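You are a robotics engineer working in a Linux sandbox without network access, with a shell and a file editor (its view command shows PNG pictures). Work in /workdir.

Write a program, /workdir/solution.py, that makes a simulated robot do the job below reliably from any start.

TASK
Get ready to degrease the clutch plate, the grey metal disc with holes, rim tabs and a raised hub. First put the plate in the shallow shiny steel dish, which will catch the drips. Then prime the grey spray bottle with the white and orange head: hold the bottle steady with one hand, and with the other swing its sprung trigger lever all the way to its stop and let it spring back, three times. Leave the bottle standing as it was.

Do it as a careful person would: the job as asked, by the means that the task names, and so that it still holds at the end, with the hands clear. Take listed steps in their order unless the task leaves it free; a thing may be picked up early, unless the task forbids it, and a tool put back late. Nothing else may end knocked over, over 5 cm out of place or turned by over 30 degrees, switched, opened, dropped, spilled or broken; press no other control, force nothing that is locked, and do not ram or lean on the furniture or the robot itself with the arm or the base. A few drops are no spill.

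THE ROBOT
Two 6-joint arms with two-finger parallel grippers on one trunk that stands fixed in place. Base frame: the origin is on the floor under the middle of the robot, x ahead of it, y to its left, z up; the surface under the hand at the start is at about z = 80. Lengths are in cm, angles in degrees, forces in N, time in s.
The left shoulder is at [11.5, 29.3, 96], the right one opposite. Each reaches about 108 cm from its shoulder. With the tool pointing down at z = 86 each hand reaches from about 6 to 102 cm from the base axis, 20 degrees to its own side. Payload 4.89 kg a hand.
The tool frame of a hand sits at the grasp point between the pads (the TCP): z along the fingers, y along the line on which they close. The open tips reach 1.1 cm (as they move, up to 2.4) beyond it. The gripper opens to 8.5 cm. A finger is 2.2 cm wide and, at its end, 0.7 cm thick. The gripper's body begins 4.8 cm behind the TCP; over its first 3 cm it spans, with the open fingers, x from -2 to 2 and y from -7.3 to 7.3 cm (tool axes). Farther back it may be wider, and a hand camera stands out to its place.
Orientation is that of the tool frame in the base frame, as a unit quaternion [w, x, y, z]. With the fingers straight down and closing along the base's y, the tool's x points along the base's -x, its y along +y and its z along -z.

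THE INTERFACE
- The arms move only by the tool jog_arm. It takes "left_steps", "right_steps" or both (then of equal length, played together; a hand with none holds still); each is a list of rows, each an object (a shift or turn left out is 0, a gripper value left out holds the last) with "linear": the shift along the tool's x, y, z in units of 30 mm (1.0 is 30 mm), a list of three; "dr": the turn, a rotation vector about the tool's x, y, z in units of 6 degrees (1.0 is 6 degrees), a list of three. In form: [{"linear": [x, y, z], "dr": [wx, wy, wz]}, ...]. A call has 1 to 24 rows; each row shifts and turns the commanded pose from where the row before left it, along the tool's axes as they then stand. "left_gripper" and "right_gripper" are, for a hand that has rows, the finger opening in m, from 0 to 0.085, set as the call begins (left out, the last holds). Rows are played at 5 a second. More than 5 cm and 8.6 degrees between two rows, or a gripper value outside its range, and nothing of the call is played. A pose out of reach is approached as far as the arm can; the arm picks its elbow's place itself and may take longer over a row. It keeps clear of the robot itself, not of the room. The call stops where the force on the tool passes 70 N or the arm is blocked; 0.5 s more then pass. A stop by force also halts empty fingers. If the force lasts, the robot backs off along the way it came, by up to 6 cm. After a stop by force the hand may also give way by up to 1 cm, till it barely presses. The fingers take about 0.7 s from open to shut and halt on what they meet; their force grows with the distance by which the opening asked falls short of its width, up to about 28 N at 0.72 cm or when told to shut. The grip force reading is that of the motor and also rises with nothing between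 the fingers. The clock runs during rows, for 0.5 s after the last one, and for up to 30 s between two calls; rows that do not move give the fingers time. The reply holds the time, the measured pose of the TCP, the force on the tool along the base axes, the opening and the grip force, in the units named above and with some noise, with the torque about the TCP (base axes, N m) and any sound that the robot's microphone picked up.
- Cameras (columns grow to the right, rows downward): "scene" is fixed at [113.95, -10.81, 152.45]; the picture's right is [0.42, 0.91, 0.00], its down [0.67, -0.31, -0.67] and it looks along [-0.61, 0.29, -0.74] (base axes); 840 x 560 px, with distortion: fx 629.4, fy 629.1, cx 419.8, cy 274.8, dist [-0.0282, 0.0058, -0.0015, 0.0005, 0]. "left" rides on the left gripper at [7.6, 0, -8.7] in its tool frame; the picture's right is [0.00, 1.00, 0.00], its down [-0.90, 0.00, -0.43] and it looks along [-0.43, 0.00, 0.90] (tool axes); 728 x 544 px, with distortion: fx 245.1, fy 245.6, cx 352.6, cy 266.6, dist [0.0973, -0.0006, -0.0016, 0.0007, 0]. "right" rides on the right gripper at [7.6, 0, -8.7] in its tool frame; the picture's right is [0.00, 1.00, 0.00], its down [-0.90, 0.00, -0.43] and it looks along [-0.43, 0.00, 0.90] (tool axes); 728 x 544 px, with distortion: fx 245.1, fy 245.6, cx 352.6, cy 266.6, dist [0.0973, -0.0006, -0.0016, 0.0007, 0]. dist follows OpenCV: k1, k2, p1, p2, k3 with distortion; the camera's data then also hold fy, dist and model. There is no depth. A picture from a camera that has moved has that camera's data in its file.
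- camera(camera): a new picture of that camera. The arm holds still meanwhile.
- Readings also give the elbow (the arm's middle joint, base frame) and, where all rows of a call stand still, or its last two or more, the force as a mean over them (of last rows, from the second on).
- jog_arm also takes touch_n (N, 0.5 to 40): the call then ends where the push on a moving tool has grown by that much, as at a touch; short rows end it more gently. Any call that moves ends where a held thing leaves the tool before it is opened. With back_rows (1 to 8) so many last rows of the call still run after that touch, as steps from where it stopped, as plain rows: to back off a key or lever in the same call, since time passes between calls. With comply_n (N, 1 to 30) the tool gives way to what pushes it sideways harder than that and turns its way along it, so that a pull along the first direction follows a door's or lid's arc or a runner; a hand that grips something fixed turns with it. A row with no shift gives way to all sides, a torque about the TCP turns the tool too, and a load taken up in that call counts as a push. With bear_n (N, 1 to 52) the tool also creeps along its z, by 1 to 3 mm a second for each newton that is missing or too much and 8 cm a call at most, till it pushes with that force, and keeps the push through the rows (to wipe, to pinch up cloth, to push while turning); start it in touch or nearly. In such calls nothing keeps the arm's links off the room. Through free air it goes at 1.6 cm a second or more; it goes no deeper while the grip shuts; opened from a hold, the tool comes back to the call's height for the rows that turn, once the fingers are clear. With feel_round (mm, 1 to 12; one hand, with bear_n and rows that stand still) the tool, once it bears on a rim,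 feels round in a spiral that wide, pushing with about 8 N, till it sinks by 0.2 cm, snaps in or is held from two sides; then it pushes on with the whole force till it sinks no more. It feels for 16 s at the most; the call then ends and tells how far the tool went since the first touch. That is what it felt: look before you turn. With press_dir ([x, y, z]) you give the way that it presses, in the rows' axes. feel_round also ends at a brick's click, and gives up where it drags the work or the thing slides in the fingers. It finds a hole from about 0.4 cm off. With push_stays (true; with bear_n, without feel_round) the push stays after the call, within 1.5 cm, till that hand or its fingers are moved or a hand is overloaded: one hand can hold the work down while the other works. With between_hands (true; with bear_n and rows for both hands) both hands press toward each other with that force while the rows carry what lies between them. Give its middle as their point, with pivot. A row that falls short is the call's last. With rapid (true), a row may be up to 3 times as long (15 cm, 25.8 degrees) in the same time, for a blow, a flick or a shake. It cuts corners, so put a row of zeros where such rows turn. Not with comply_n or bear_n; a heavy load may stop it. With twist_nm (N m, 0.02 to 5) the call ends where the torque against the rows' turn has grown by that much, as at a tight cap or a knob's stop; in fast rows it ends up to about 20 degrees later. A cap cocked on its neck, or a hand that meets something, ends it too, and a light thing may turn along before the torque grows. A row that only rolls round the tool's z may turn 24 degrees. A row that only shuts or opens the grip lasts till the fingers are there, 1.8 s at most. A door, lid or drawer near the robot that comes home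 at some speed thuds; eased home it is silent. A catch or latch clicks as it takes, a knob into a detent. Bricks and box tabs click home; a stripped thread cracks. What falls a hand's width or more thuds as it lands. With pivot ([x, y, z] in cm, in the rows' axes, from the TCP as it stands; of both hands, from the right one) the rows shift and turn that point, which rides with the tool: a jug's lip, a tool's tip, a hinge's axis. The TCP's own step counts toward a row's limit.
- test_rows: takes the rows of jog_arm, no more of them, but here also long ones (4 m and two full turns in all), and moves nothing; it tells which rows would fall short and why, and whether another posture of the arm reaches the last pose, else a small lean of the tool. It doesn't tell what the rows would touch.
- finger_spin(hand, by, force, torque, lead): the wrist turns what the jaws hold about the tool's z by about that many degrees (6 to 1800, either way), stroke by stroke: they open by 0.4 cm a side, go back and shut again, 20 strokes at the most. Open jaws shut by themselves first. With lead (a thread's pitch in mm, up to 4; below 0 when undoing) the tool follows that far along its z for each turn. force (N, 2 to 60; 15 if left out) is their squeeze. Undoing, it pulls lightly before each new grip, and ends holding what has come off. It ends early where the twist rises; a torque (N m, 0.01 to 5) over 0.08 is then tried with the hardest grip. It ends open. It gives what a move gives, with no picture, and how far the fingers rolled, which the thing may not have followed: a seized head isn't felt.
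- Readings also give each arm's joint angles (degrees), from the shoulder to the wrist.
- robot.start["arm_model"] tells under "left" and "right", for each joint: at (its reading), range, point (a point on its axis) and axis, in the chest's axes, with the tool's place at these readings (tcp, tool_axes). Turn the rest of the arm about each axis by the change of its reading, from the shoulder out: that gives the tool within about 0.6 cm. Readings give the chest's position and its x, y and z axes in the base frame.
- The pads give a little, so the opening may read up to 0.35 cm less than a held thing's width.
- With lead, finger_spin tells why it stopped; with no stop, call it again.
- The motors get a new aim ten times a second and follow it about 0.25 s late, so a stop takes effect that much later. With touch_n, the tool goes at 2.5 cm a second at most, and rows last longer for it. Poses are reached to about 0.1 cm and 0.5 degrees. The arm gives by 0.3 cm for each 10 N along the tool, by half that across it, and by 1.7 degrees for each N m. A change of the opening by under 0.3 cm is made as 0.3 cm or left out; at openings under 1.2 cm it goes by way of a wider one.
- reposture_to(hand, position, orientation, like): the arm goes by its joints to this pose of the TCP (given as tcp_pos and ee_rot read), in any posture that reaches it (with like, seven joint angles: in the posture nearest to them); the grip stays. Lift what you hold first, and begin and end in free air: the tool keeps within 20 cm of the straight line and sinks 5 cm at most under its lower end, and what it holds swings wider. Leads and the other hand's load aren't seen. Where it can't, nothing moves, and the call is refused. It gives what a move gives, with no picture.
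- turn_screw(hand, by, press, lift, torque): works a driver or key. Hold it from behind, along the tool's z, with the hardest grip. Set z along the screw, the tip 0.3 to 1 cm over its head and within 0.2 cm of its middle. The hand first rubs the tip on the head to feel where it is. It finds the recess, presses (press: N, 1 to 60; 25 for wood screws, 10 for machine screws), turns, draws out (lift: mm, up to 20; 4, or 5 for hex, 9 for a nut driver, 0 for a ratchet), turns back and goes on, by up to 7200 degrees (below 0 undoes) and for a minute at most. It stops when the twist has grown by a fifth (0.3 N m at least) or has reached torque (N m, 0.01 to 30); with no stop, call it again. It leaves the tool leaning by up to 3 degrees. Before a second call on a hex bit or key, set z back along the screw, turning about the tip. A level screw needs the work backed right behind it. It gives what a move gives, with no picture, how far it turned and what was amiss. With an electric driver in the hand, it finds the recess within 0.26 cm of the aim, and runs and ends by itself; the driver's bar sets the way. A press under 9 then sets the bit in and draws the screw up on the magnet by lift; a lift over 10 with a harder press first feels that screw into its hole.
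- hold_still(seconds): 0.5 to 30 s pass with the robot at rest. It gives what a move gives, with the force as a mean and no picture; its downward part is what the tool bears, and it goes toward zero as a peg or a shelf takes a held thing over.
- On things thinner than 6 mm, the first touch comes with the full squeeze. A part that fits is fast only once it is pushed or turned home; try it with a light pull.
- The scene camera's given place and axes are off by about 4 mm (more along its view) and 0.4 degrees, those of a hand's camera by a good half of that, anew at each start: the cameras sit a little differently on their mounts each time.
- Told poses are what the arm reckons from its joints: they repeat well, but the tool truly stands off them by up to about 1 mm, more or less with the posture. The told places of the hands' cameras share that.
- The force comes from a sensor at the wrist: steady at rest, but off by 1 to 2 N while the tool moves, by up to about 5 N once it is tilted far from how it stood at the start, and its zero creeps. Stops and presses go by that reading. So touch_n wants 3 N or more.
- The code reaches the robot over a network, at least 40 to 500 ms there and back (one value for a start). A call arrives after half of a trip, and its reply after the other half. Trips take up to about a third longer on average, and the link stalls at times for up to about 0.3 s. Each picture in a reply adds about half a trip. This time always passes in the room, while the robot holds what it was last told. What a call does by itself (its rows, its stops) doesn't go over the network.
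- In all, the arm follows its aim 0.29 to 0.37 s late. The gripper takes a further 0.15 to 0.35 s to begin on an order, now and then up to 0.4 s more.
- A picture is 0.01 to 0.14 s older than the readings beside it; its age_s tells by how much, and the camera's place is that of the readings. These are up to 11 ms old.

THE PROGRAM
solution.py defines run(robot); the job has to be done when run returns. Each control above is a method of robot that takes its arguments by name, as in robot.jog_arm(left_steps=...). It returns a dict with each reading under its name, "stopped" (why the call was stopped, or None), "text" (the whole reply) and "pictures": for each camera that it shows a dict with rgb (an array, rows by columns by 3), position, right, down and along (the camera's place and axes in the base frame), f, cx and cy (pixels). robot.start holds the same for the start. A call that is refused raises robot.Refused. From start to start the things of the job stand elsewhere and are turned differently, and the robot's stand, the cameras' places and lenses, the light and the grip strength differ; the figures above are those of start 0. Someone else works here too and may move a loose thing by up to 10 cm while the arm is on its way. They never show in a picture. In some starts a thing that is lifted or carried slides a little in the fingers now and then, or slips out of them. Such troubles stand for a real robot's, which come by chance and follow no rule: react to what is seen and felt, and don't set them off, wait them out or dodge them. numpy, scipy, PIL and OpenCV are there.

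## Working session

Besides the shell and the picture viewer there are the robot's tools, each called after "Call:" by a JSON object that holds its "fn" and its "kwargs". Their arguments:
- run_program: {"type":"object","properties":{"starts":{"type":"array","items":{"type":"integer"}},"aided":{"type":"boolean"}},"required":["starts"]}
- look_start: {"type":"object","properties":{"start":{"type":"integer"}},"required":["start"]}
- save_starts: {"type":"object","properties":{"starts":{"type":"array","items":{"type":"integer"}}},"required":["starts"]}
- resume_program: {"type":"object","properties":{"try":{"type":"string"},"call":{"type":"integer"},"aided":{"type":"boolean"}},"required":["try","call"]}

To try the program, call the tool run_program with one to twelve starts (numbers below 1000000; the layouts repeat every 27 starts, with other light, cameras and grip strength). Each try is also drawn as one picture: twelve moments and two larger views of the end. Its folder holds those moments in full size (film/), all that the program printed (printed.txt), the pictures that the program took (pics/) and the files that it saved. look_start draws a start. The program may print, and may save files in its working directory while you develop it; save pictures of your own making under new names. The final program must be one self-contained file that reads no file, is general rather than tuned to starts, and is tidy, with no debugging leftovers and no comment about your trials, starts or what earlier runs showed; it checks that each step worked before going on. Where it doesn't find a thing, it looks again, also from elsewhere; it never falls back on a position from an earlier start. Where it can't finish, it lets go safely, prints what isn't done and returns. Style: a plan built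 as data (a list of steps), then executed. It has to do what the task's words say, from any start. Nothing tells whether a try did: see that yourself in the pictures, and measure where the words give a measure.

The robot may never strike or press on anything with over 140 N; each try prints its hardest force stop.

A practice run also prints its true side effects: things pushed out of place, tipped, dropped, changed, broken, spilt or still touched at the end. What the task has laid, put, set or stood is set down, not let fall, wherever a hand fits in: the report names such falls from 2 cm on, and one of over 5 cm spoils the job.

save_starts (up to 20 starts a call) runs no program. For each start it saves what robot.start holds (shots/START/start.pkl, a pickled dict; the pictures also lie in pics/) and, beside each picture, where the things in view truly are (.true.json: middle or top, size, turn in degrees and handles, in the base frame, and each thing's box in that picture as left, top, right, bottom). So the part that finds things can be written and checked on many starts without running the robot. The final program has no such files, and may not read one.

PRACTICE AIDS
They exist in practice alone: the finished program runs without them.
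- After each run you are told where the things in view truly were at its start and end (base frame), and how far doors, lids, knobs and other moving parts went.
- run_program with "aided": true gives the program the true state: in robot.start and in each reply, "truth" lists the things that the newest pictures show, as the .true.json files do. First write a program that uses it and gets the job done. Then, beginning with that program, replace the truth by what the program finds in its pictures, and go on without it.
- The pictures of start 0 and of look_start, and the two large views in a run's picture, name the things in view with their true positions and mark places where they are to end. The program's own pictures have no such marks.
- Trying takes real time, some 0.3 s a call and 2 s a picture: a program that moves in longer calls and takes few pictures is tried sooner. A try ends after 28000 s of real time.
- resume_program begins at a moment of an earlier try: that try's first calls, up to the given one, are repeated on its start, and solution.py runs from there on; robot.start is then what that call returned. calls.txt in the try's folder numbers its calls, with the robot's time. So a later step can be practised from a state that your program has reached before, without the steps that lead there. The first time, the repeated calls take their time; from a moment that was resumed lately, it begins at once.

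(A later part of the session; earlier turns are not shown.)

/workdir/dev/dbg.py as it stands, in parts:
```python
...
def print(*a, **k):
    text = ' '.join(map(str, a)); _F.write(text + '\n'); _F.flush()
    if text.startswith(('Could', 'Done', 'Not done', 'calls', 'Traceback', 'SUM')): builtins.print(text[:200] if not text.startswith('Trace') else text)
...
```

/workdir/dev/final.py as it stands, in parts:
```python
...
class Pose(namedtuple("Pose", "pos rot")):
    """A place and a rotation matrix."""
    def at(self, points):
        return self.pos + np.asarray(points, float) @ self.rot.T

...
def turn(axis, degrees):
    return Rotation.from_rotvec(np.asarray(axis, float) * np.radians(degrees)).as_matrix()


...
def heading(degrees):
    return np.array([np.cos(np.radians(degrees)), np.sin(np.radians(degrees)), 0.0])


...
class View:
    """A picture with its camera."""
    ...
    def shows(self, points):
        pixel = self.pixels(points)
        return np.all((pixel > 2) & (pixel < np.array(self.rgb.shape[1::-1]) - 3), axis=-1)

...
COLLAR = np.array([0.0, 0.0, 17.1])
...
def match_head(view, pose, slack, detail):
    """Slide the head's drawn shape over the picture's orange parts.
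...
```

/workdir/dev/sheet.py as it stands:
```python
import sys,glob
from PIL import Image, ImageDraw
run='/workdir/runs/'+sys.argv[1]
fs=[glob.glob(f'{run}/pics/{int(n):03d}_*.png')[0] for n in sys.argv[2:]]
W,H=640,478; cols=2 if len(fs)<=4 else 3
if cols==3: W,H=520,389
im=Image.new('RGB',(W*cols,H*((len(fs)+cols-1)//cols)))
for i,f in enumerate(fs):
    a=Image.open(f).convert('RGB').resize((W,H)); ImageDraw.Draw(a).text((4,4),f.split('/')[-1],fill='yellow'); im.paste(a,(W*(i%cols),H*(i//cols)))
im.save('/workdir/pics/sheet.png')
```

Call:
{"fn": "run_program", "kwargs": {"starts": [1,4,5,19], "aided": true}}

```text
start 1: the program ran to its end; ended at 272 s after 187 calls; force stops 0; side effects: none; picture: runs/012_start1/film.png
truly, at the start (base frame, cm): clutch plate middle [97.1, 16.7, 81.7], turned 48.0 degrees; bolt dish middle [69.7, 3.5, 82.1], turned -17.0 degrees; degreaser spray middle [46.7, -19.7, 91.2], turned -89.0 degrees; degreaser spray trigger middle [46.6, -16.6, 98.0], turned to -0.0 degrees (shut 0.0, open 20.0); charging cable middle [68.4, 48.8, 81.9]; taped parcel middle [77.4, 49.4, 82.5], turned -90.0 degrees; large USB plug middle [52.3, 62.6, 80.3], turned 79.0 degrees
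truly, at the end (base frame, cm): clutch plate middle [69.6, 3.4, 83.6], turned 48.0 degrees; bolt dish middle [69.6, 3.4, 82.1], turned -17.0 degrees; degreaser spray middle [46.8, -19.7, 91.2], turned -89.0 degrees; degreaser spray trigger middle [46.7, -16.6, 98.0], turned to -0.0 degrees (shut 0.0, open 20.0)
truly, parts that move: degreaser spray trigger turns from 0 (shut) to 20 (open) degrees: -0 at the start, -0 to 20 on the way, -0 at the end
Done: the plate lies in the dish, and the bottle is primed and stands.
SUM travel [1.61, 1.55, 1.55] angles [20.0, 20.0, 20.0] ['left az  -0 dip 70', 'left az+180 dip 25', 'right az  +0 dip 18']
calls 187 cpu 23

start 4: the program ran to its end; ended at 269 s after 186 calls; force stops 0; side effects: none; picture: runs/012_start4/film.png
truly, at the start (base frame, cm): clutch plate middle [74.6, -2.0, 81.7], turned 94.0 degrees; bolt dish middle [65.8, 28.7, 82.1], turned 29.0 degrees; degreaser spray middle [47.2, -2.8, 91.2], turned 132.0 degrees; degreaser spray trigger middle [49.2, -5.1, 98.0], turned to -0.0 degrees (shut 0.0, open 20.0); charging cable middle [63.4, 58.8, 81.9]; taped parcel middle [72.4, 59.4, 82.5], turned -90.0 degrees; toothbrush middle [89.1, -8.1, 80.7], turned 125.0 degrees; fan cowl middle [88.9, -40.0, 82.3], turned -60.0 degrees; small USB plug middle [68.2, 75.7, 80.3], turned 163.0 degrees; long spanner middle [85.8, 72.0, 80.4], turned -3.0 degrees
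truly, at the end (base frame, cm): clutch plate middle [65.8, 28.7, 83.6], turned 98.0 degrees; bolt dish middle [65.8, 28.7, 82.1], turned 29.0 degrees; degreaser spray middle [47.2, -2.8, 91.2], turned 131.0 degrees; degreaser spray trigger middle [49.2, -5.2, 98.0], turned to -0.0 degrees (shut 0.0, open 20.0)
truly, parts that move: degreaser spray trigger turns from 0 (shut) to 20 (open) degrees: -0 at the start, -0 to 20 on the way, -0 at the end
Could not carry the plate to the dish: the left hand was stopped in row 8 (left hand): the held thing left the tool; the commanded pose is now the measured one.
Done: the plate lies in the dish, and the bottle is primed and stands.
SUM travel [1.5, 1.53, 1.43] angles [20.0, 20.0, 20.0] ['left az+150 dip 90', 'left az+165 dip 90', 'right az+180 dip 25', 'left az -20 dip 18']
calls 186 cpu 32

start 5: the program ran to its end; ended at 253 s after 168 calls; force stops 0; side effects: none; picture: runs/012_start5/film.png
truly, at the start (base frame, cm): clutch plate middle [83.6, 23.6, 81.7], turned 47.0 degrees; bolt dish middle [63.3, 9.8, 82.1], turned 106.0 degrees; degreaser spray middle [57.1, -20.9, 91.2], turned 169.0 degrees; degreaser spray trigger middle [60.1, -21.4, 98.0], turned to -0.0 degrees (shut 0.0, open 20.0); charging cable middle [63.4, 53.8, 81.9]; taped parcel middle [72.4, 54.4, 82.5], turned -90.0 degrees; toothbrush middle [89.1, -13.1, 80.7], turned 125.0 degrees; large USB plug middle [47.3, 67.6, 80.3], turned 79.0 degrees
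truly, at the end (base frame, cm): clutch plate middle [63.3, 9.8, 83.6], turned 48.0 degrees; bolt dish middle [63.3, 9.8, 82.1], turned 106.0 degrees; degreaser spray middle [57.2, -21.1, 91.2], turned 169.0 degrees; degreaser spray trigger middle [60.2, -21.7, 98.0], turned to -0.0 degrees (shut 0.0, open 20.0)
truly, parts that move: degreaser spray trigger turns from 0 (shut) to 20 (open) degrees: -0 at the start, -0 to 20 on the way, -0 at the end
Done: the plate lies in the dish, and the bottle is primed and stands.
SUM travel [1.52, 1.71, 1.68] angles [20.0, 20.0, 20.0] ['left az+180 dip 90', 'right az+150 dip 25', 'left az -10 dip 18']
calls 168 cpu 22

start 19: the program ran to its end; ended at 650 s after 276 calls; force stops 0; side effects: none; picture: runs/012_start19/film.png
truly, at the start (base frame, cm): clutch plate middle [68.0, -0.6, 81.7], turned 115.0 degrees; bolt dish middle [63.7, 24.8, 82.1], turned 42.0 degrees; degreaser spray middle [40.5, -5.9, 82.3], turned -25.0 degrees; degreaser spray trigger middle [40.6, 1.5, 81.7], turned to -0.0 degrees (shut 0.0, open 20.0); charging cable middle [58.4, 58.8, 81.9]; taped parcel middle [67.4, 59.4, 82.5], turned -90.0 degrees
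truly, at the end (base frame, cm): clutch plate middle [64.1, -3.8, 81.7], turned 113.0 degrees; bolt dish middle [63.7, 24.8, 82.1], turned 42.0 degrees; degreaser spray middle [40.5, -5.9, 82.3], turned -25.0 degrees; degreaser spray trigger middle [40.6, 1.5, 81.7], turned to -0.0 degrees (shut 0.0, open 20.0)
truly, parts that move: degreaser spray trigger turns from 0 (shut) to 20 (open) degrees: -0 at the start, -0 to -0 on the way, -0 at the end
Could not carry the plate to the dish: the bottle is not where it was.
Could not grip the plate by its hub: the plate is not where it was.
Could not carry the plate to the dish: the bottle is not where it was.
Could not carry the plate to the dish: the bottle is not where it was.
Could not carry the plate to the dish: the bottle is not where it was.
Could not carry the plate to the dish: the bottle is not where it was.
Could not carry the plate to the dish: the bottle is not where it was.
Could not carry the plate to the dish: the bottle is not where it was.
Could not carry the plate to the dish: the bottle is not where it was.
Could not carry the plate to the dish: the bottle is not where it was.
Could not carry the plate to the dish: the bottle is not where it was.
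Not done: carry the plate to the dish; set the plate down in the dish; take the hand away from the dish; stand the bottle up; clear the way to the bottle; hold the bottle steady; feel for the trigger;
SUM travel [] angles [] ['left az+150 dip 90', 'left az+165 dip 90', 'left az+135 dip 90', 'left az+120 dip 90', 'left az-165 dip 90', 'left az-150 dip 90', 'left az+180 dip 90', 'left az+105 dip 90',
calls 276 cpu 121
```

```bash
cd /workdir; head -32 runs/012_start19/log.txt | cut -c1-170; ls runs/012_start19/pics | grep png | head -14 | tr '\n' ' '
```

```text
      P ((68.0, -0.6, 81.7), 0, 0) start
      D ((63.7, 24.8, 82.1), 0, 0) start
      B ((40.5, -5.9, 82.3), -25.0, 95) start
      T -0.0 start
== raise the hands #0 t0
== find the plate, the dish and the bottle #5 t11
   found [array([68.25, -0.52, 80.  ]), array([63.84, 23.94, 80.  ]), array([ 36.04, -16.61,  83.29])] err [0.25 0.08] err [ 0.14 -0.86] 
== grip the plate by its hub #8 t11
   grip left az+150 dip 90
   plate s0.87 [67.85 -0.37 80.12] tilt 0.5 err [-0.15  0.23] w 7.04
   cam offset {'scene': 0.0, 'left': np.float64(-0.1330253899428309), 'right': 0.0} err [-0.1  0.2]
   plate s0.85 [67.92 -0.42 79.99] tilt 0.5 err [-0.08  0.18] w 7.04
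   plate s0.64 [67.93 -0.42 80.03] tilt 0.4 err [-0.07  0.18] w 7.04
   closed hub 3.07 38.8
   plate s0.55 [67.95 -0.38 80.01] tilt 0.7 err [-0.05  0.22] w 3.07
== carry the plate to the dish #19 t40
      P ((68.1, -0.6, 86.4), 0, 1) #20 t44 follow<slide<arrive<move_plate L[67.9 -0.5 88. ] R[ 48.1 -36.  122. ]
   bottle None
   setback: the bottle is not where it was
Could not carry the plate to the dish: the bottle is not where it was.
== raise the hands #22 t44
      P ((68.1, -0.6, 87.5), 0, 1) #23 t47 follow<slide<arrive<move_plate L[67.9 -0.5 89.1] R[ 48.1 -36.  122. ]
   STOP stopped in row 24 (left hand): the force on the tool changed by as much as was asked; the commanded pose now l #24 t53 follow<slide<nudge<touch_down L[67.8 -0.5 8
      P ((68.0, -0.6, 81.7), 0, 0) #24 t53 follow<slide<nudge<touch_down L[67.8 -0.5 83.3] R[ 48.1 -36.  122. ]
   touch_down -0.00
== find the plate, the dish and the bottle #30 t69
   found [array([68.32, -0.48, 80.  ]), array([63.71, 24.04, 80.  ]), array([ 36.02, -16.58,  83.29])] err [0.22 0.12] err [ 0.01 -0.76] 
== grip the plate by its hub #33 t69
   grip left az+165 dip 90
   plate s0.88 [67.93 -0.44 79.94] tilt 0.7 err [-0.17  0.16] w 7.04
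   cam offset {'scene': 0.0, 'left': np.float64(-0.06732240224974557), 'right': 0.0} err [-0.2   0.17]
      P ((63.6, -3.9, 81.7), 0, 0) #39 t90 follow<slide<arrive<reach_in L[67.9 -0.4 87.2] R[ 48. -36. 122.]
000_left.png 000_right.png 000_scene.png 008_scene.png 009_left.png 010_right.png 017_left.png 020_left.png 022_left.png 025_left.png 027_scene.png 028_right.png 040_scene.png 041_left.png 
```

```bash
cd /workdir; python dev/sheet.py 012_start19 8 10 27 28
```

```text
(no output)
```

View /workdir/pics/sheet.png

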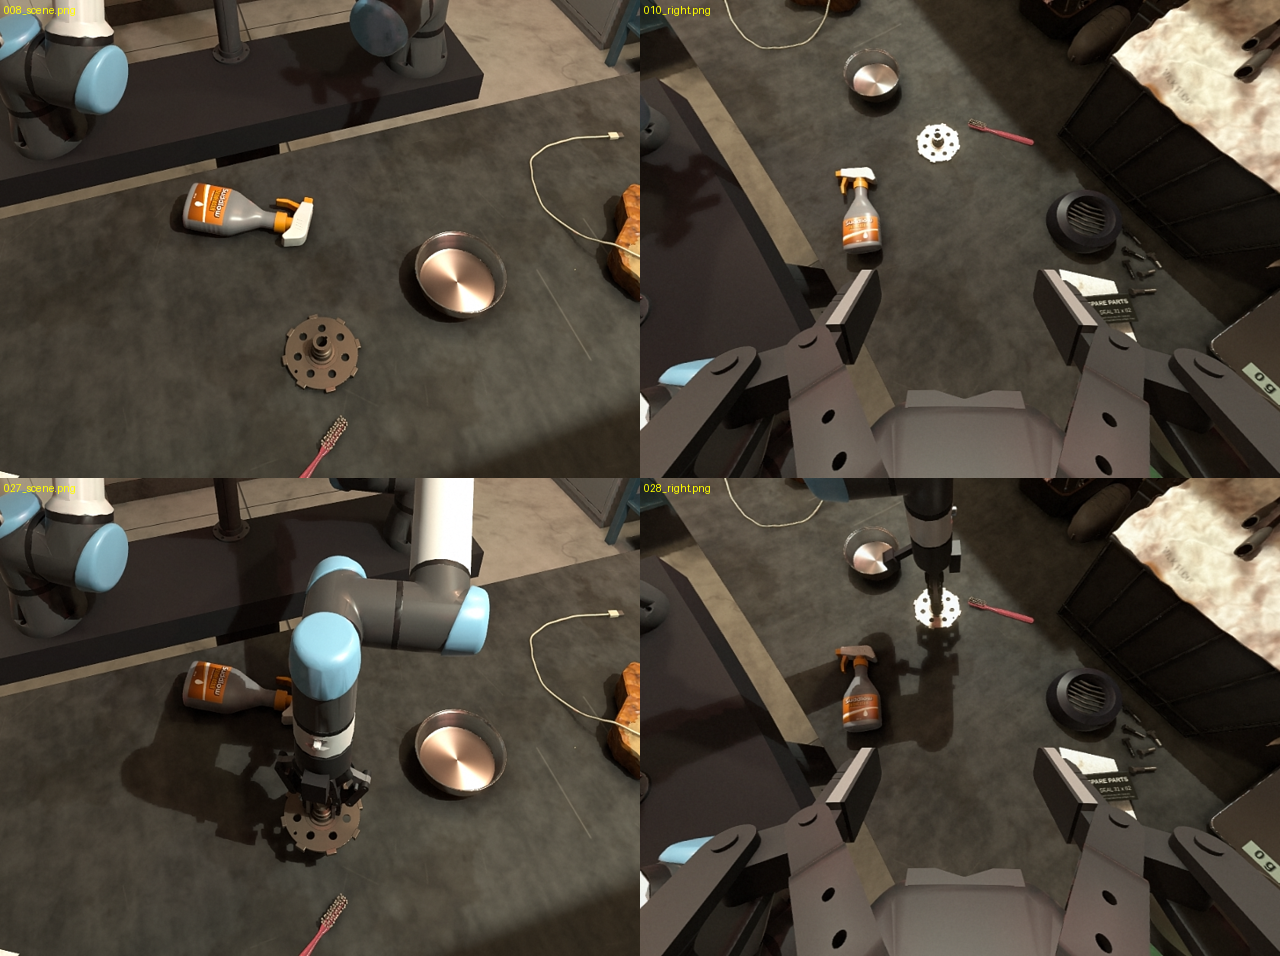

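```bash
cd /workdir/dev; cat > data.py <<'EOF'
import glob,json,pickle,os
import numpy as np
from PIL import Image
def load(run):
    d='/workdir/runs/'+run
    log=pickle.load(open(d+'/log.pkl','rb'))
    fs=sorted([f for f in glob.glob(d+'/pics/*.png') if not os.path.basename(f).startswith('000_')],key=lambda f:int(os.path.basename(f).split('_')[0]))
    for f,(n,cam,who,T) in zip(fs,log):
        assert f.endswith(cam+'.png'),(f,cam)
        yield f,n,cam,who,T
def picture(f):
    p=json.load(open(f[:-4]+'.json')); p['rgb']=np.asarray(Image.open(f).convert('RGB')); return p
EOF
cat ../runs/012_start19/pics/028_right.json | tr -d ' \n'; echo; cat > t_b.py <<'EOF'
import sys
exec(open('final.py').read()); from data import *
def true_bottle(t):
    if t['tilt']<20: return Pose(np.array(t['centre'][:2]+[80])-0.95*heading(t['yaw']+180),turn(Z,t['yaw']+180))
    rot=turn(Z,t['yaw']+180)@turn(X,95); p=np.array(t['centre'])-rot@[0.95,0,11.2]; p[2]=83.29
    return Pose(p,rot)
if __name__=='__main__':
  for run in sys.argv[1:]:
    out=[]; seen=set()
    for f,n,cam,who,T in load(run):
        if 'sight_bottle' not in who and 'survey' not in who: continue
        v=View(picture(f),cam=='scene'); B=true_bottle(T['B'])
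        if not v.shows(B.at(COLLAR)): q='out'
        else:
            e,x,px=match_head(v,B,1.5,10); q='%.2f'%(e/max(x,4))
        out.append('%s%s:%s'%(os.path.basename(f)[:3],cam[0],q))
    print(run,' '.join(out[:48]))
EOF
python t_b.py 012_start19 012_start1 012_start4 012_start5
```

```text
{"position":[48.2,-35.79,133.46],"right":[0.8225,-0.5687,-0.0023],"down":[-0.551,-0.7959,-0.2507],"along":[0.1407,0.2075,-0.9681],"f":245.1,"cx":352.6,"cy":266.6,"fy":245.6,"dist":[0.0973,-0.0006,-0.0016,0.0007,0],"model":"radial","age_s":0.038}
012_start19 008s:0.76 009l:0.51 010r:-0.12 027s:0.20 028r:0.19 040s:0.76 041l:0.50 042r:-0.19 060s:0.76 061l:0.48 062r:-0.17 080s:-1.00 081r:0.01 093s:0.76 094l:0.50 095r:-0.15 112s:-1.00 113r:0.01 125s:0.76 126l:0.45 127r:-0.17 142s:-1.00 143r:0.01 152s:0.76 153l:0.45 154r:-0.19 169s:-1.00 170r:0.01 180s:0.76 181l:0.54 182r:-0.17 196s:-1.00 197r:0.02 206s:0.76 207l:0.48 208r:-0.16 223s:-1.00 224r:-0.01 235s:0.76 236l:0.44 237r:-0.23 252s:-1.00 253r:0.04 264s:0.76 265l:0.46 266r:-0.18 280s:-1.00 281r:-0.07
012_start1 009s:0.78 010l:0.77 011r:-0.80 028s:0.78 029r:-0.67 079s:0.78 080l:0.73 081r:-0.70 083s:0.78 084l:0.83 085r:-0.70 090s:0.78 091l:0.82 092r:-0.36 094s:0.77 095l:0.82 096r:-0.31 097s:0.78 098l:0.84 099r:-0.31 101s:0.78 102l:0.83 103r:-0.20 105s:0.78 106l:0.82 107r:-0.04 109s:0.80 110l:0.83 111r:-0.04 119s:0.78 120l:0.82 210s:0.77 211l:0.72 212r:-0.81
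012_start4 007s:0.92 008l:0.78 009r:0.52 034s:0.91 035l:0.75 036r:0.53 053s:-1.00 054r:0.56 089s:0.91 090l:0.76 091r:0.43 093s:0.91 094l:0.64 095r:0.81 099s:0.92 100l:0.58 101r:0.80 103s:0.92 104l:0.66 105r:0.80 107s:0.92 108l:0.69 109r:0.80 111s:0.92 112l:0.73 113r:0.80 115s:0.91 116l:0.68 117r:0.81 119s:0.92 120l:0.48 121r:0.82 131s:0.92 132r:0.84 210s:0.92 211l:0.76 212r:0.53
012_start5 009s:0.79 010l:0.47 011r:-0.06 028s:0.79 029r:-0.10 060s:0.79 061l:0.47 062r:0.63 064s:0.79 065l:0.46 066r:0.68 074s:0.79 075l:-0.01 076r:0.71 078s:0.80 079l:0.19 080r:0.71 082s:0.79 083l:0.20 084r:0.70 086s:0.80 087l:0.14 088r:0.71 090s:0.81 091l:0.09 092r:0.71 094s:0.82 095l:-0.21 096r:0.73 106s:0.82 107r:0.68 191s:0.81 192l:0.45 193r:-0.06
```

```bash
cd /workdir/dev && ls -la && cat mk.sh && wc -l p*.py dbg.py && cat p0_head.py p1_vision.py
```

```text
total 212
drwxr-xr-x 2 agent agent  4096 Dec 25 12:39 .
drwxr-xr-x 7 agent agent  4096 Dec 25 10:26 ..
-rw-r--r-- 1 agent agent   537 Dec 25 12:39 data.py
-rw-r--r-- 1 agent agent  5377 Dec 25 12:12 dbg.py
-rw-r--r-- 1 agent agent  1100 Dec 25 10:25 e1.py
-rw-r--r-- 1 agent agent  2514 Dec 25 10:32 e2.py
-rw-r--r-- 1 agent agent  2535 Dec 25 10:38 e3.py
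-rw-r--r-- 1 agent agent  3066 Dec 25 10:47 e4.py
-rw-r--r-- 1 agent agent  2188 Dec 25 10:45 feas.py
-rw-r--r-- 1 agent agent   894 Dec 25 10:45 feas2.py
-rw-r--r-- 1 agent agent 50927 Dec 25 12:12 final.py
-rw-r--r-- 1 agent agent  2538 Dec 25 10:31 kin.py
-rw-r--r-- 1 agent agent  2662 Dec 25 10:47 lib0.py
-rw-r--r-- 1 agent agent     0 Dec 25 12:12 log.txt
-rwxr-xr-x 1 agent agent   282 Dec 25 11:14 mk.sh
-rw-r--r-- 1 agent agent  2058 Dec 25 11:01 o0.txt
-rw-r--r-- 1 agent agent  1972 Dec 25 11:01 o1.txt
-rw-r--r-- 1 agent agent  2804 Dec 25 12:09 p0_head.py
-rw-r--r-- 1 agent agent 12971 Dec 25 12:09 p1_vision.py
-rw-r--r-- 1 agent agent 12633 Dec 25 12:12 p2_arm.py
-rw-r--r-- 1 agent agent  5305 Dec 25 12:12 p3_grips.py
-rw-r--r-- 1 agent agent 17214 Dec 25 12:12 p4_job.py
-rw-r--r-- 1 agent agent   487 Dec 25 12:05 sheet.py
-rw-r--r-- 1 agent agent   781 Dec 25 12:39 t_b.py
-rw-r--r-- 1 agent agent   474 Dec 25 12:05 t_gap.py
-rw-r--r-- 1 agent agent   506 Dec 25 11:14 t_park.py
-rw-r--r-- 1 agent agent  1492 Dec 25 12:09 t_plan.py
-rw-r--r-- 1 agent agent  1372 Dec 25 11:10 t_start.py
-rw-r--r-- 1 agent agent  1175 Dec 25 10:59 t_vis.py
-rw-r--r-- 1 agent agent  1042 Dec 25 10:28 viz.py
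#!/bin/bash
cd /workdir/dev
cat p0_head.py p1_vision.py p2_arm.py p3_grips.py p4_job.py > final.py
if [ "$1" = final ]; then cp final.py ../solution.py; else cat final.py dbg.py > ../solution.py; fi
python -c "import runpy; runpy.run_path('../solution.py')" && wc -l ../solution.py
   97 p0_head.py
  257 p1_vision.py
  276 p2_arm.py
  101 p3_grips.py
  431 p4_job.py
   98 dbg.py
 1260 total
"""Put the clutch plate in the steel dish, then prime the spray bottle with two hands.

Lengths are in cm, angles in degrees, forces in N, all in the robot's base frame.
"""
from collections import namedtuple
from contextlib import suppress
from functools import cached_property
from itertools import product

import cv2
import numpy as np
from scipy.ndimage import map_coordinates, maximum_filter
from scipy.optimize import minimize
from scipy.spatial.transform import Rotation

X, Y, Z = np.eye(3)
HANDS = ("left", "right")
CAMERAS = ("scene", *HANDS)
BENCH_Z = 80.0
WORK_CENTRE, WORK_EXTENT = np.array([68.0, 0.0, BENCH_Z]), 55.0


class Setback(Exception):
    """A step did not work out; it may be tried again."""


# ---------------------------------------------------------------- geometry

class Pose(namedtuple("Pose", "pos rot")):
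    """A place and a rotation matrix."""

    def at(self, points):
        return self.pos + np.asarray(points, float) @ self.rot.T

    def local(self, points):
        return (np.asarray(points, float) - self.pos) @ self.rot

    def shifted(self, by):
        return Pose(self.pos + by, self.rot)

    def backed(self, by):
        return self.shifted(-by * self.rot[:, 2])


def level(place, height=0.0):
    """An unturned pose over the place, this high above the bench."""
    return Pose(np.array([place[0], place[1], BENCH_Z + height]), np.eye(3))


def compose(frame, pose):
    return Pose(frame.at(pose.pos), frame.rot @ pose.rot)


def relative(frame, pose):
    return Pose(frame.local(pose.pos), frame.rot.T @ pose.rot)


def tilt(pose):
    return float(np.degrees(np.arccos(np.clip(pose.rot[2, 2], -1, 1))))


def unspun(pose):
    """The pose with its lean alone."""
    return Pose(pose.pos, turn(heading(bearing(pose.rot[:, 2]) + 90), tilt(pose)))


def turn(axis, degrees):
    return Rotation.from_rotvec(np.asarray(axis, float) * np.radians(degrees)).as_matrix()


def turn_between(a, b):
    """The rotation vector, in degrees and in the axes of a, that turns a into b."""
    return np.degrees(Rotation.from_matrix(a.T @ b).as_rotvec())


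def heading(degrees):
    return np.array([np.cos(np.radians(degrees)), np.sin(np.radians(degrees)), 0.0])


def bearing(vector):
    return np.degrees(np.arctan2(vector[1], vector[0]))


def aimed(azimuth, dip):
    """Tool axes that point along the azimuth, dip below level, the camera on top."""
    return turn(Z, azimuth) @ turn(Y, dip) @ np.column_stack([Z, -Y, X])


def flat_distance(a, b):
    return float(np.hypot(*(a - b)[:2]))


def circle(radius, height, count, centre=(0.0, 0.0)):
    angle = np.arange(count) * 2 * np.pi / count
    return np.column_stack([centre[0] + radius * np.cos(angle),
                            centre[1] + radius * np.sin(angle), np.full(count, height)])


# ---------------------------------------------------------------- pictures

class View:
    """A picture with its camera."""

    def __init__(self, picture, fixed):
        self.rgb = np.asarray(picture["rgb"], np.float32)
        self.camera = Pose(np.asarray(picture["position"], float),
                           np.column_stack([picture["right"], picture["down"], picture["along"]]))
        self.focal = np.array([picture["f"], picture.get("fy", picture["f"])], float)
        self.centre = np.array([picture["cx"], picture["cy"]], float)
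        self.dist = np.asarray(picture.get("dist", np.zeros(5)), float)
        self.fixed = fixed

    def pixels(self, points):
        local = self.camera.local(points)
        depth = np.maximum(local[..., 2], 1e-3)
        x, y = np.clip(local[..., 0] / depth, -3, 3), np.clip(local[..., 1] / depth, -3, 3)
        k1, k2, p1, p2, k3 = self.dist
        r2 = x * x + y * y
        radial = 1 + r2 * (k1 + r2 * (k2 + r2 * k3))
        bent = np.stack([x * radial + 2 * p1 * x * y + p2 * (r2 + 2 * x * x),
                         y * radial + p1 * (r2 + 2 * y * y) + 2 * p2 * x * y], -1)
        return bent * self.focal + self.centre

    def ray(self, pixel):
        ideal = cv2.undistortPoints(np.reshape((pixel - self.centre) / self.focal, (1, 1, 2)),
                                    np.eye(3), self.dist)
        way = self.camera.rot @ np.append(ideal, 1.0)
        return way / np.linalg.norm(way)

    def on_level(self, pixel, height):
        """Where the pixel's ray comes down to this height, or None."""
        way = self.ray(pixel)
        if way[2] > -0.05 or height > self.camera.pos[2]:
            return None
        return self.camera.pos + way * (height - self.camera.pos[2]) / way[2]

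    def shows(self, points):
        pixel = self.pixels(points)
        return np.all((pixel > 2) & (pixel < np.array(self.rgb.shape[1::-1]) - 3), axis=-1)

    def doubt(self, point):
        """How far the camera's calibration may misplace this point."""
        distance = np.linalg.norm(point - self.camera.pos)
        return np.hypot(0.4, 0.007 * distance) if self.fixed else np.hypot(0.2, 0.006 * distance)

    @cached_property
    def edges(self):
        return edge_field(self.rgb)

    @cached_property
    def orange(self):
        red, green, blue = np.moveaxis(cv2.GaussianBlur(self.rgb, (0, 0), 0.6), -1, 0)
        hue = (green - blue) / np.maximum(red - blue, 1)
        return (ramp((red - blue) / (red + 6), 0.5, 0.72) * ramp(red, 18, 40)
                * ramp(hue, 0.3, 0.42) * ramp(hue, 0.92, 0.8))


def ramp(value, zero, one):
    return np.clip((value - zero) / (one - zero), 0, 1).astype(np.float32)


def edge_field(rgb):
    """Per pixel a complex number: twice the edge's direction, and near 1 on a clear edge."""
    level = np.sqrt(cv2.GaussianBlur(rgb, (0, 0), 0.8) + 4)
    slope = cv2.Sobel(level, cv2.CV_32F, 1, 0) + 1j * cv2.Sobel(level, cv2.CV_32F, 0, 1)
    energy = (np.abs(slope) ** 2).sum(-1)
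    grain = np.median(energy[energy > 1e-9]) if energy.max() > 1e-9 else 1.0
    return (slope ** 2).sum(-1) / (energy + 6 * grain)


# ---------------------------------------------------------------- plate and dish

class Outline:
    """The circles that a round thing shows: (radius, height, centre, points) each."""

    def __init__(self, circles, period=0):
        self.points = np.vstack([circle(r, z, n, c) for r, z, c, n in circles])
        self.normals = np.vstack([circle(1.0, 0.0, n) for _, _, _, n in circles])
        self.tangents = np.cross(Z, self.normals)
        self.spins = np.arange(0, period, 6.5) if period else [0.0]

    def score(self, view, pose):
        """How well the picture's edges follow the circles, from about 0 to 1."""
        pixel = view.pixels(pose.at(self.points))
        step = (view.pixels(pose.at(self.points + 0.02 * self.tangents)) - pixel) @ [1, 1j]
        found = map_coordinates(view.edges, pixel.T[::-1], order=1)
        return float(np.mean(-(found * np.conj(step ** 2)).real / (np.abs(step) ** 2 + 1e-12)))

    def scan(self, view, around, extent, cell=0.2):
        """The likeliest few poses in the plane of the given one, up to extent away from it."""
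        half = int(8 / cell)
        marks = np.arange(-extent - 8, extent + 8, cell)
        total = np.zeros((len(self.spins), len(marks), len(marks)), np.float32)
        for z in np.unique(self.points[:, 2]):
            grid = around.at(np.stack(np.broadcast_arrays(marks[None, :], marks[:, None], z), -1))
            seen = view.shows(grid)
            top = cv2.remap(view.rgb, view.pixels(grid).astype(np.float32), None, cv2.INTER_LINEAR)
            field = edge_field(top * seen[..., None]) * cv2.erode(seen.astype(np.uint8), np.ones((7, 7)))
            here = self.points[:, 2] == z
            for layer, spin in zip(total, self.spins):
                rot = turn(Z, spin)
                cells = np.round((self.points[here] @ rot.T)[:, :2] / cell).astype(int) + half
                kernel = np.zeros((2 * half + 1,) * 2, complex)
                np.add.at(kernel, (cells[:, 1], cells[:, 0]), (self.normals[here] @ rot.T @ [1, 1j, 0]) ** 2)
                for part in (np.real, np.imag):
                    layer += cv2.filter2D(part(field).astype(np.float32), -1, part(kernel).astype(np.float32),
                                          borderType=cv2.BORDER_CONSTANT)
        best = total.max(0)[half:-half, half:-half]
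        peaks = np.argwhere(best == maximum_filter(best, int(2 / cell)))
        peaks = np.array(sorted(peaks, key=lambda peak: -best[tuple(peak)])[:3]) + half
        return [compose(around, Pose(np.array([marks[c], marks[r], 0]), turn(Z, self.spins[total[:, r, c].argmax()])))
                for r, c in peaks]

    def fit(self, view, guess, freedom):
        """Polish a pose by the shifts (0 to 2) and turns (3 to 5) that are free: (score, pose)."""
        def posed(values):
            change = np.zeros(6)
            change[freedom] = values
            return compose(guess, Pose(change[:3], turn(change[3:], 15)))

        simplex = np.vstack([np.zeros(len(freedom)), 0.15 * np.eye(len(freedom))])
        result = minimize(lambda values: -self.score(view, posed(values)), simplex[0], method="Nelder-Mead",
                          options={"initial_simplex": simplex, "xatol": 0.005, "fatol": 1e-3})
        return -result.fun, posed(result.x)

    def find(self, view, planes, extent):
        """The best (score, pose) in any of the planes."""
        freedom = [0, 1, 5] if len(self.spins) > 1 else [0, 1]
        return best_of(self.fit(view, guess, freedom) for plane in planes for guess in self.scan(view, plane, extent))


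def best_of(findings):
    return max(findings, key=lambda found: found[0], default=(0.0, None))


PLATE = Outline([(5.7, 0.3, (0, 0), 72)] + [(0.6, 0.3, 3.75 * heading(k * 360 / 7), 16) for k in range(7)], 360 / 7)
DISH = Outline([(7.3, 4.15, (0, 0), 120), (6.1, 1.3, (0, 0), 80)])
RIM = Outline([(7.3, 4.15, (0, 0), 120)])
SEAT_HEIGHT = 1.9
CLEAR, SURE, HALF_HIDDEN = 0.55, 0.38, 0.28


def fit_plate(view, planes, extent):
    """The best (score, pose) for the plate near any of the planes, its height and lean left free."""
    return best_of(PLATE.fit(view, PLATE.find(view, [plane], extent)[1], range(6)) for plane in planes)


def leaning_planes(place):
    """Where a plate may lie that is propped on something, such as the dish's rim."""
    return [Pose(level(place, 2.8).pos, turn(heading(way), lean)) for way, lean in product(range(0, 360, 45), (12, 26))]


# ---------------------------------------------------------------- spray bottle
# Its frame: the origin under the neck, x along the nozzle, z up the neck.

def slab(profile, half_width):
    return np.array([(x, y, z) for x, z in profile for y in (-half_width, half_width)])


def drum(radius, low, high):
    return np.vstack([circle(radius, low, 20), circle(radius, high, 20)])


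COLLAR = np.array([0.0, 0.0, 17.1])
UNDER_HEAD = [drum(1.62, 16.1, 18.1), drum(1.05, 18.1, 19.2),
              slab([(3.15, 19.9), (4.1, 20.1), (4.75, 17.4), (3.9, 17.4)], 0.55),
              slab([(4.75, 17.4), (3.9, 17.4), (3.9, 15.35), (4.45, 15.35)], 0.5)]
NOZZLE = [slab([(4.45, 20.65), (5.8, 20.65), (5.8, 22.1), (4.45, 22.1)], 0.75)]
HEAD = [slab([(4.35, 22.35), (4.35, 20.35), (1.2, 19.3), (-1.6, 19.2), (-2.9, 21.8), (-2.0, 22.2)], 1.2),
        slab([(-1.6, 19.2), (-3.4, 18.2), (-3.9, 18.7), (-2.9, 21.8)], 1.2)]


def match_head(view, pose, slack, detail):
    """Slide the head's drawn shape over the picture's orange parts.

    Gives the orange area that it explains, the area that it expects, and the collar's pixel.
    """
    collar = pose.at(COLLAR)
    anchor = view.pixels(collar)
    zoom = detail * np.linalg.norm(collar - view.camera.pos) / view.focal[0]
    zoom /= np.sqrt(1 + np.sum(((anchor - view.centre) / view.focal) ** 2))
    eye = pose.local(view.camera.pos)
    layers = sorted([(eye[2] < 19.2, UNDER_HEAD, 1), (0.5, HEAD, 2), (eye[0] > 4.35, NOZZLE, 1)],
                    key=lambda layer: layer[0])
    shapes = [((view.pixels(pose.at(part)) - anchor) * zoom, ink) for _, parts, ink in layers for part in parts]
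    corners = np.vstack([shape for shape, _ in shapes])
    low = np.floor(corners.min(0)) - detail
    size = np.minimum(corners.max(0) - low + detail, 40 * detail).astype(int)
    canvas = np.zeros(size[::-1], np.uint8)
    for shape, ink in shapes:
        cv2.fillConvexPoly(canvas, cv2.convexHull(np.int32((shape - low) * 16)), ink, shift=4)
    drawn = (canvas == 1).astype(np.float32)
    around = cv2.dilate(np.minimum(canvas, 1), np.ones((detail + 1,) * 2)) - cv2.dilate(drawn, np.ones((3, 3)))
    margin = int(slack * detail)
    corner = anchor + (low - margin) / zoom
    patch = cv2.warpAffine(view.orange, np.array([[1 / zoom, 0, corner[0]], [0, 1 / zoom, corner[1]]]),
                           tuple(size + 2 * margin), flags=cv2.INTER_LINEAR | cv2.WARP_INVERSE_MAP)
    response = cv2.matchTemplate(patch, 2 * drawn - around, cv2.TM_CCORR) - drawn.sum()
    _, best, _, place = cv2.minMaxLoc(response)
    return best / detail ** 2, drawn.sum() / detail ** 2, anchor + (np.array(place) - margin) / zoom


def fit_bottle(views, guess, turns, slack, detail):
    """Try the turns about the collar in all views, then cross the rays: (quality, pose) or None."""
    collar = guess.at(COLLAR)
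    views = [view for view in views if view.shows(collar)]
    weights = np.array([view.doubt(collar) ** -2 for view in views])
    trials = []
    for degrees in turns:
        rot = turn(Z, degrees) @ guess.rot
        matches = [match_head(view, Pose(collar - rot @ COLLAR, rot), slack, detail) for view in views]
        trials.append((sum(np.sqrt(w) * max(m[0], 0) for w, m in zip(weights, matches)), rot, matches))
    _, rot, matches = max(trials, key=lambda trial: trial[0])
    normal, target, qualities = 1e-4 * np.eye(3), np.zeros(3), []
    for view, weight, (explained, expected, pixel) in zip(views, weights, matches):
        quality = explained / max(expected, 4.0)
        if quality > 0.2:
            way = view.ray(pixel)
            across = weight * quality * (np.eye(3) - np.outer(way, way))
            normal, target = normal + across, target + across @ (view.camera.pos - collar)
            qualities.append(quality)
    if not qualities:
        return None
    collar = collar + np.append(np.linalg.solve(normal[:2, :2], target[:2]), 0)
    return sum(qualities), Pose(collar - rot @ COLLAR, rot)


def polish_bottle(views, guess):
    found = (0.0, guess)
    for turns, slack, detail in ((range(-36, 37, 6), 2.5, 6), (range(-8, 9, 2), 1.5, 10), (range(-2, 3), 1.5, 14)):
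        found = found and fit_bottle(views, found[1], turns, slack, detail)
    return found


STANDING = (np.eye(3), BENCH_Z + COLLAR[2])
LYING = [(turn(X, side * 95), BENCH_Z + 1.8) for side in (1, -1)]


def find_bottle(views, attitudes):
    """Search all orange patches for the spray head: the best (quality, pose)."""
    guesses = []
    for view, (rot, height) in product(views, attitudes):
        _, _, stats, centres = cv2.connectedComponentsWithStats((view.orange > 0.5).astype(np.uint8))
        for pixel, area in zip(centres[1:], stats[1:, cv2.CC_STAT_AREA]):
            point = view.on_level(pixel, height)
            if point is None or np.abs(point - WORK_CENTRE).max() > WORK_EXTENT:
                continue
            if 0.7 < area * (np.linalg.norm(point - view.camera.pos) / view.focal[0]) ** 2 < 60:
                guesses.append(fit_bottle([view], Pose(point - rot @ COLLAR, rot), range(0, 360, 20), 5, 4))
    guesses = sorted(filter(None, guesses), key=lambda found: -found[0])[:6]
    fits = [fit_bottle(views, pose, range(0, 360, 15), 3, 4) for _, pose in guesses]
    fits = sorted(filter(None, fits), key=lambda found: -found[0])[:3]
    return best_of(filter(None, (polish_bottle(views, pose) for _, pose in fits)))
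```

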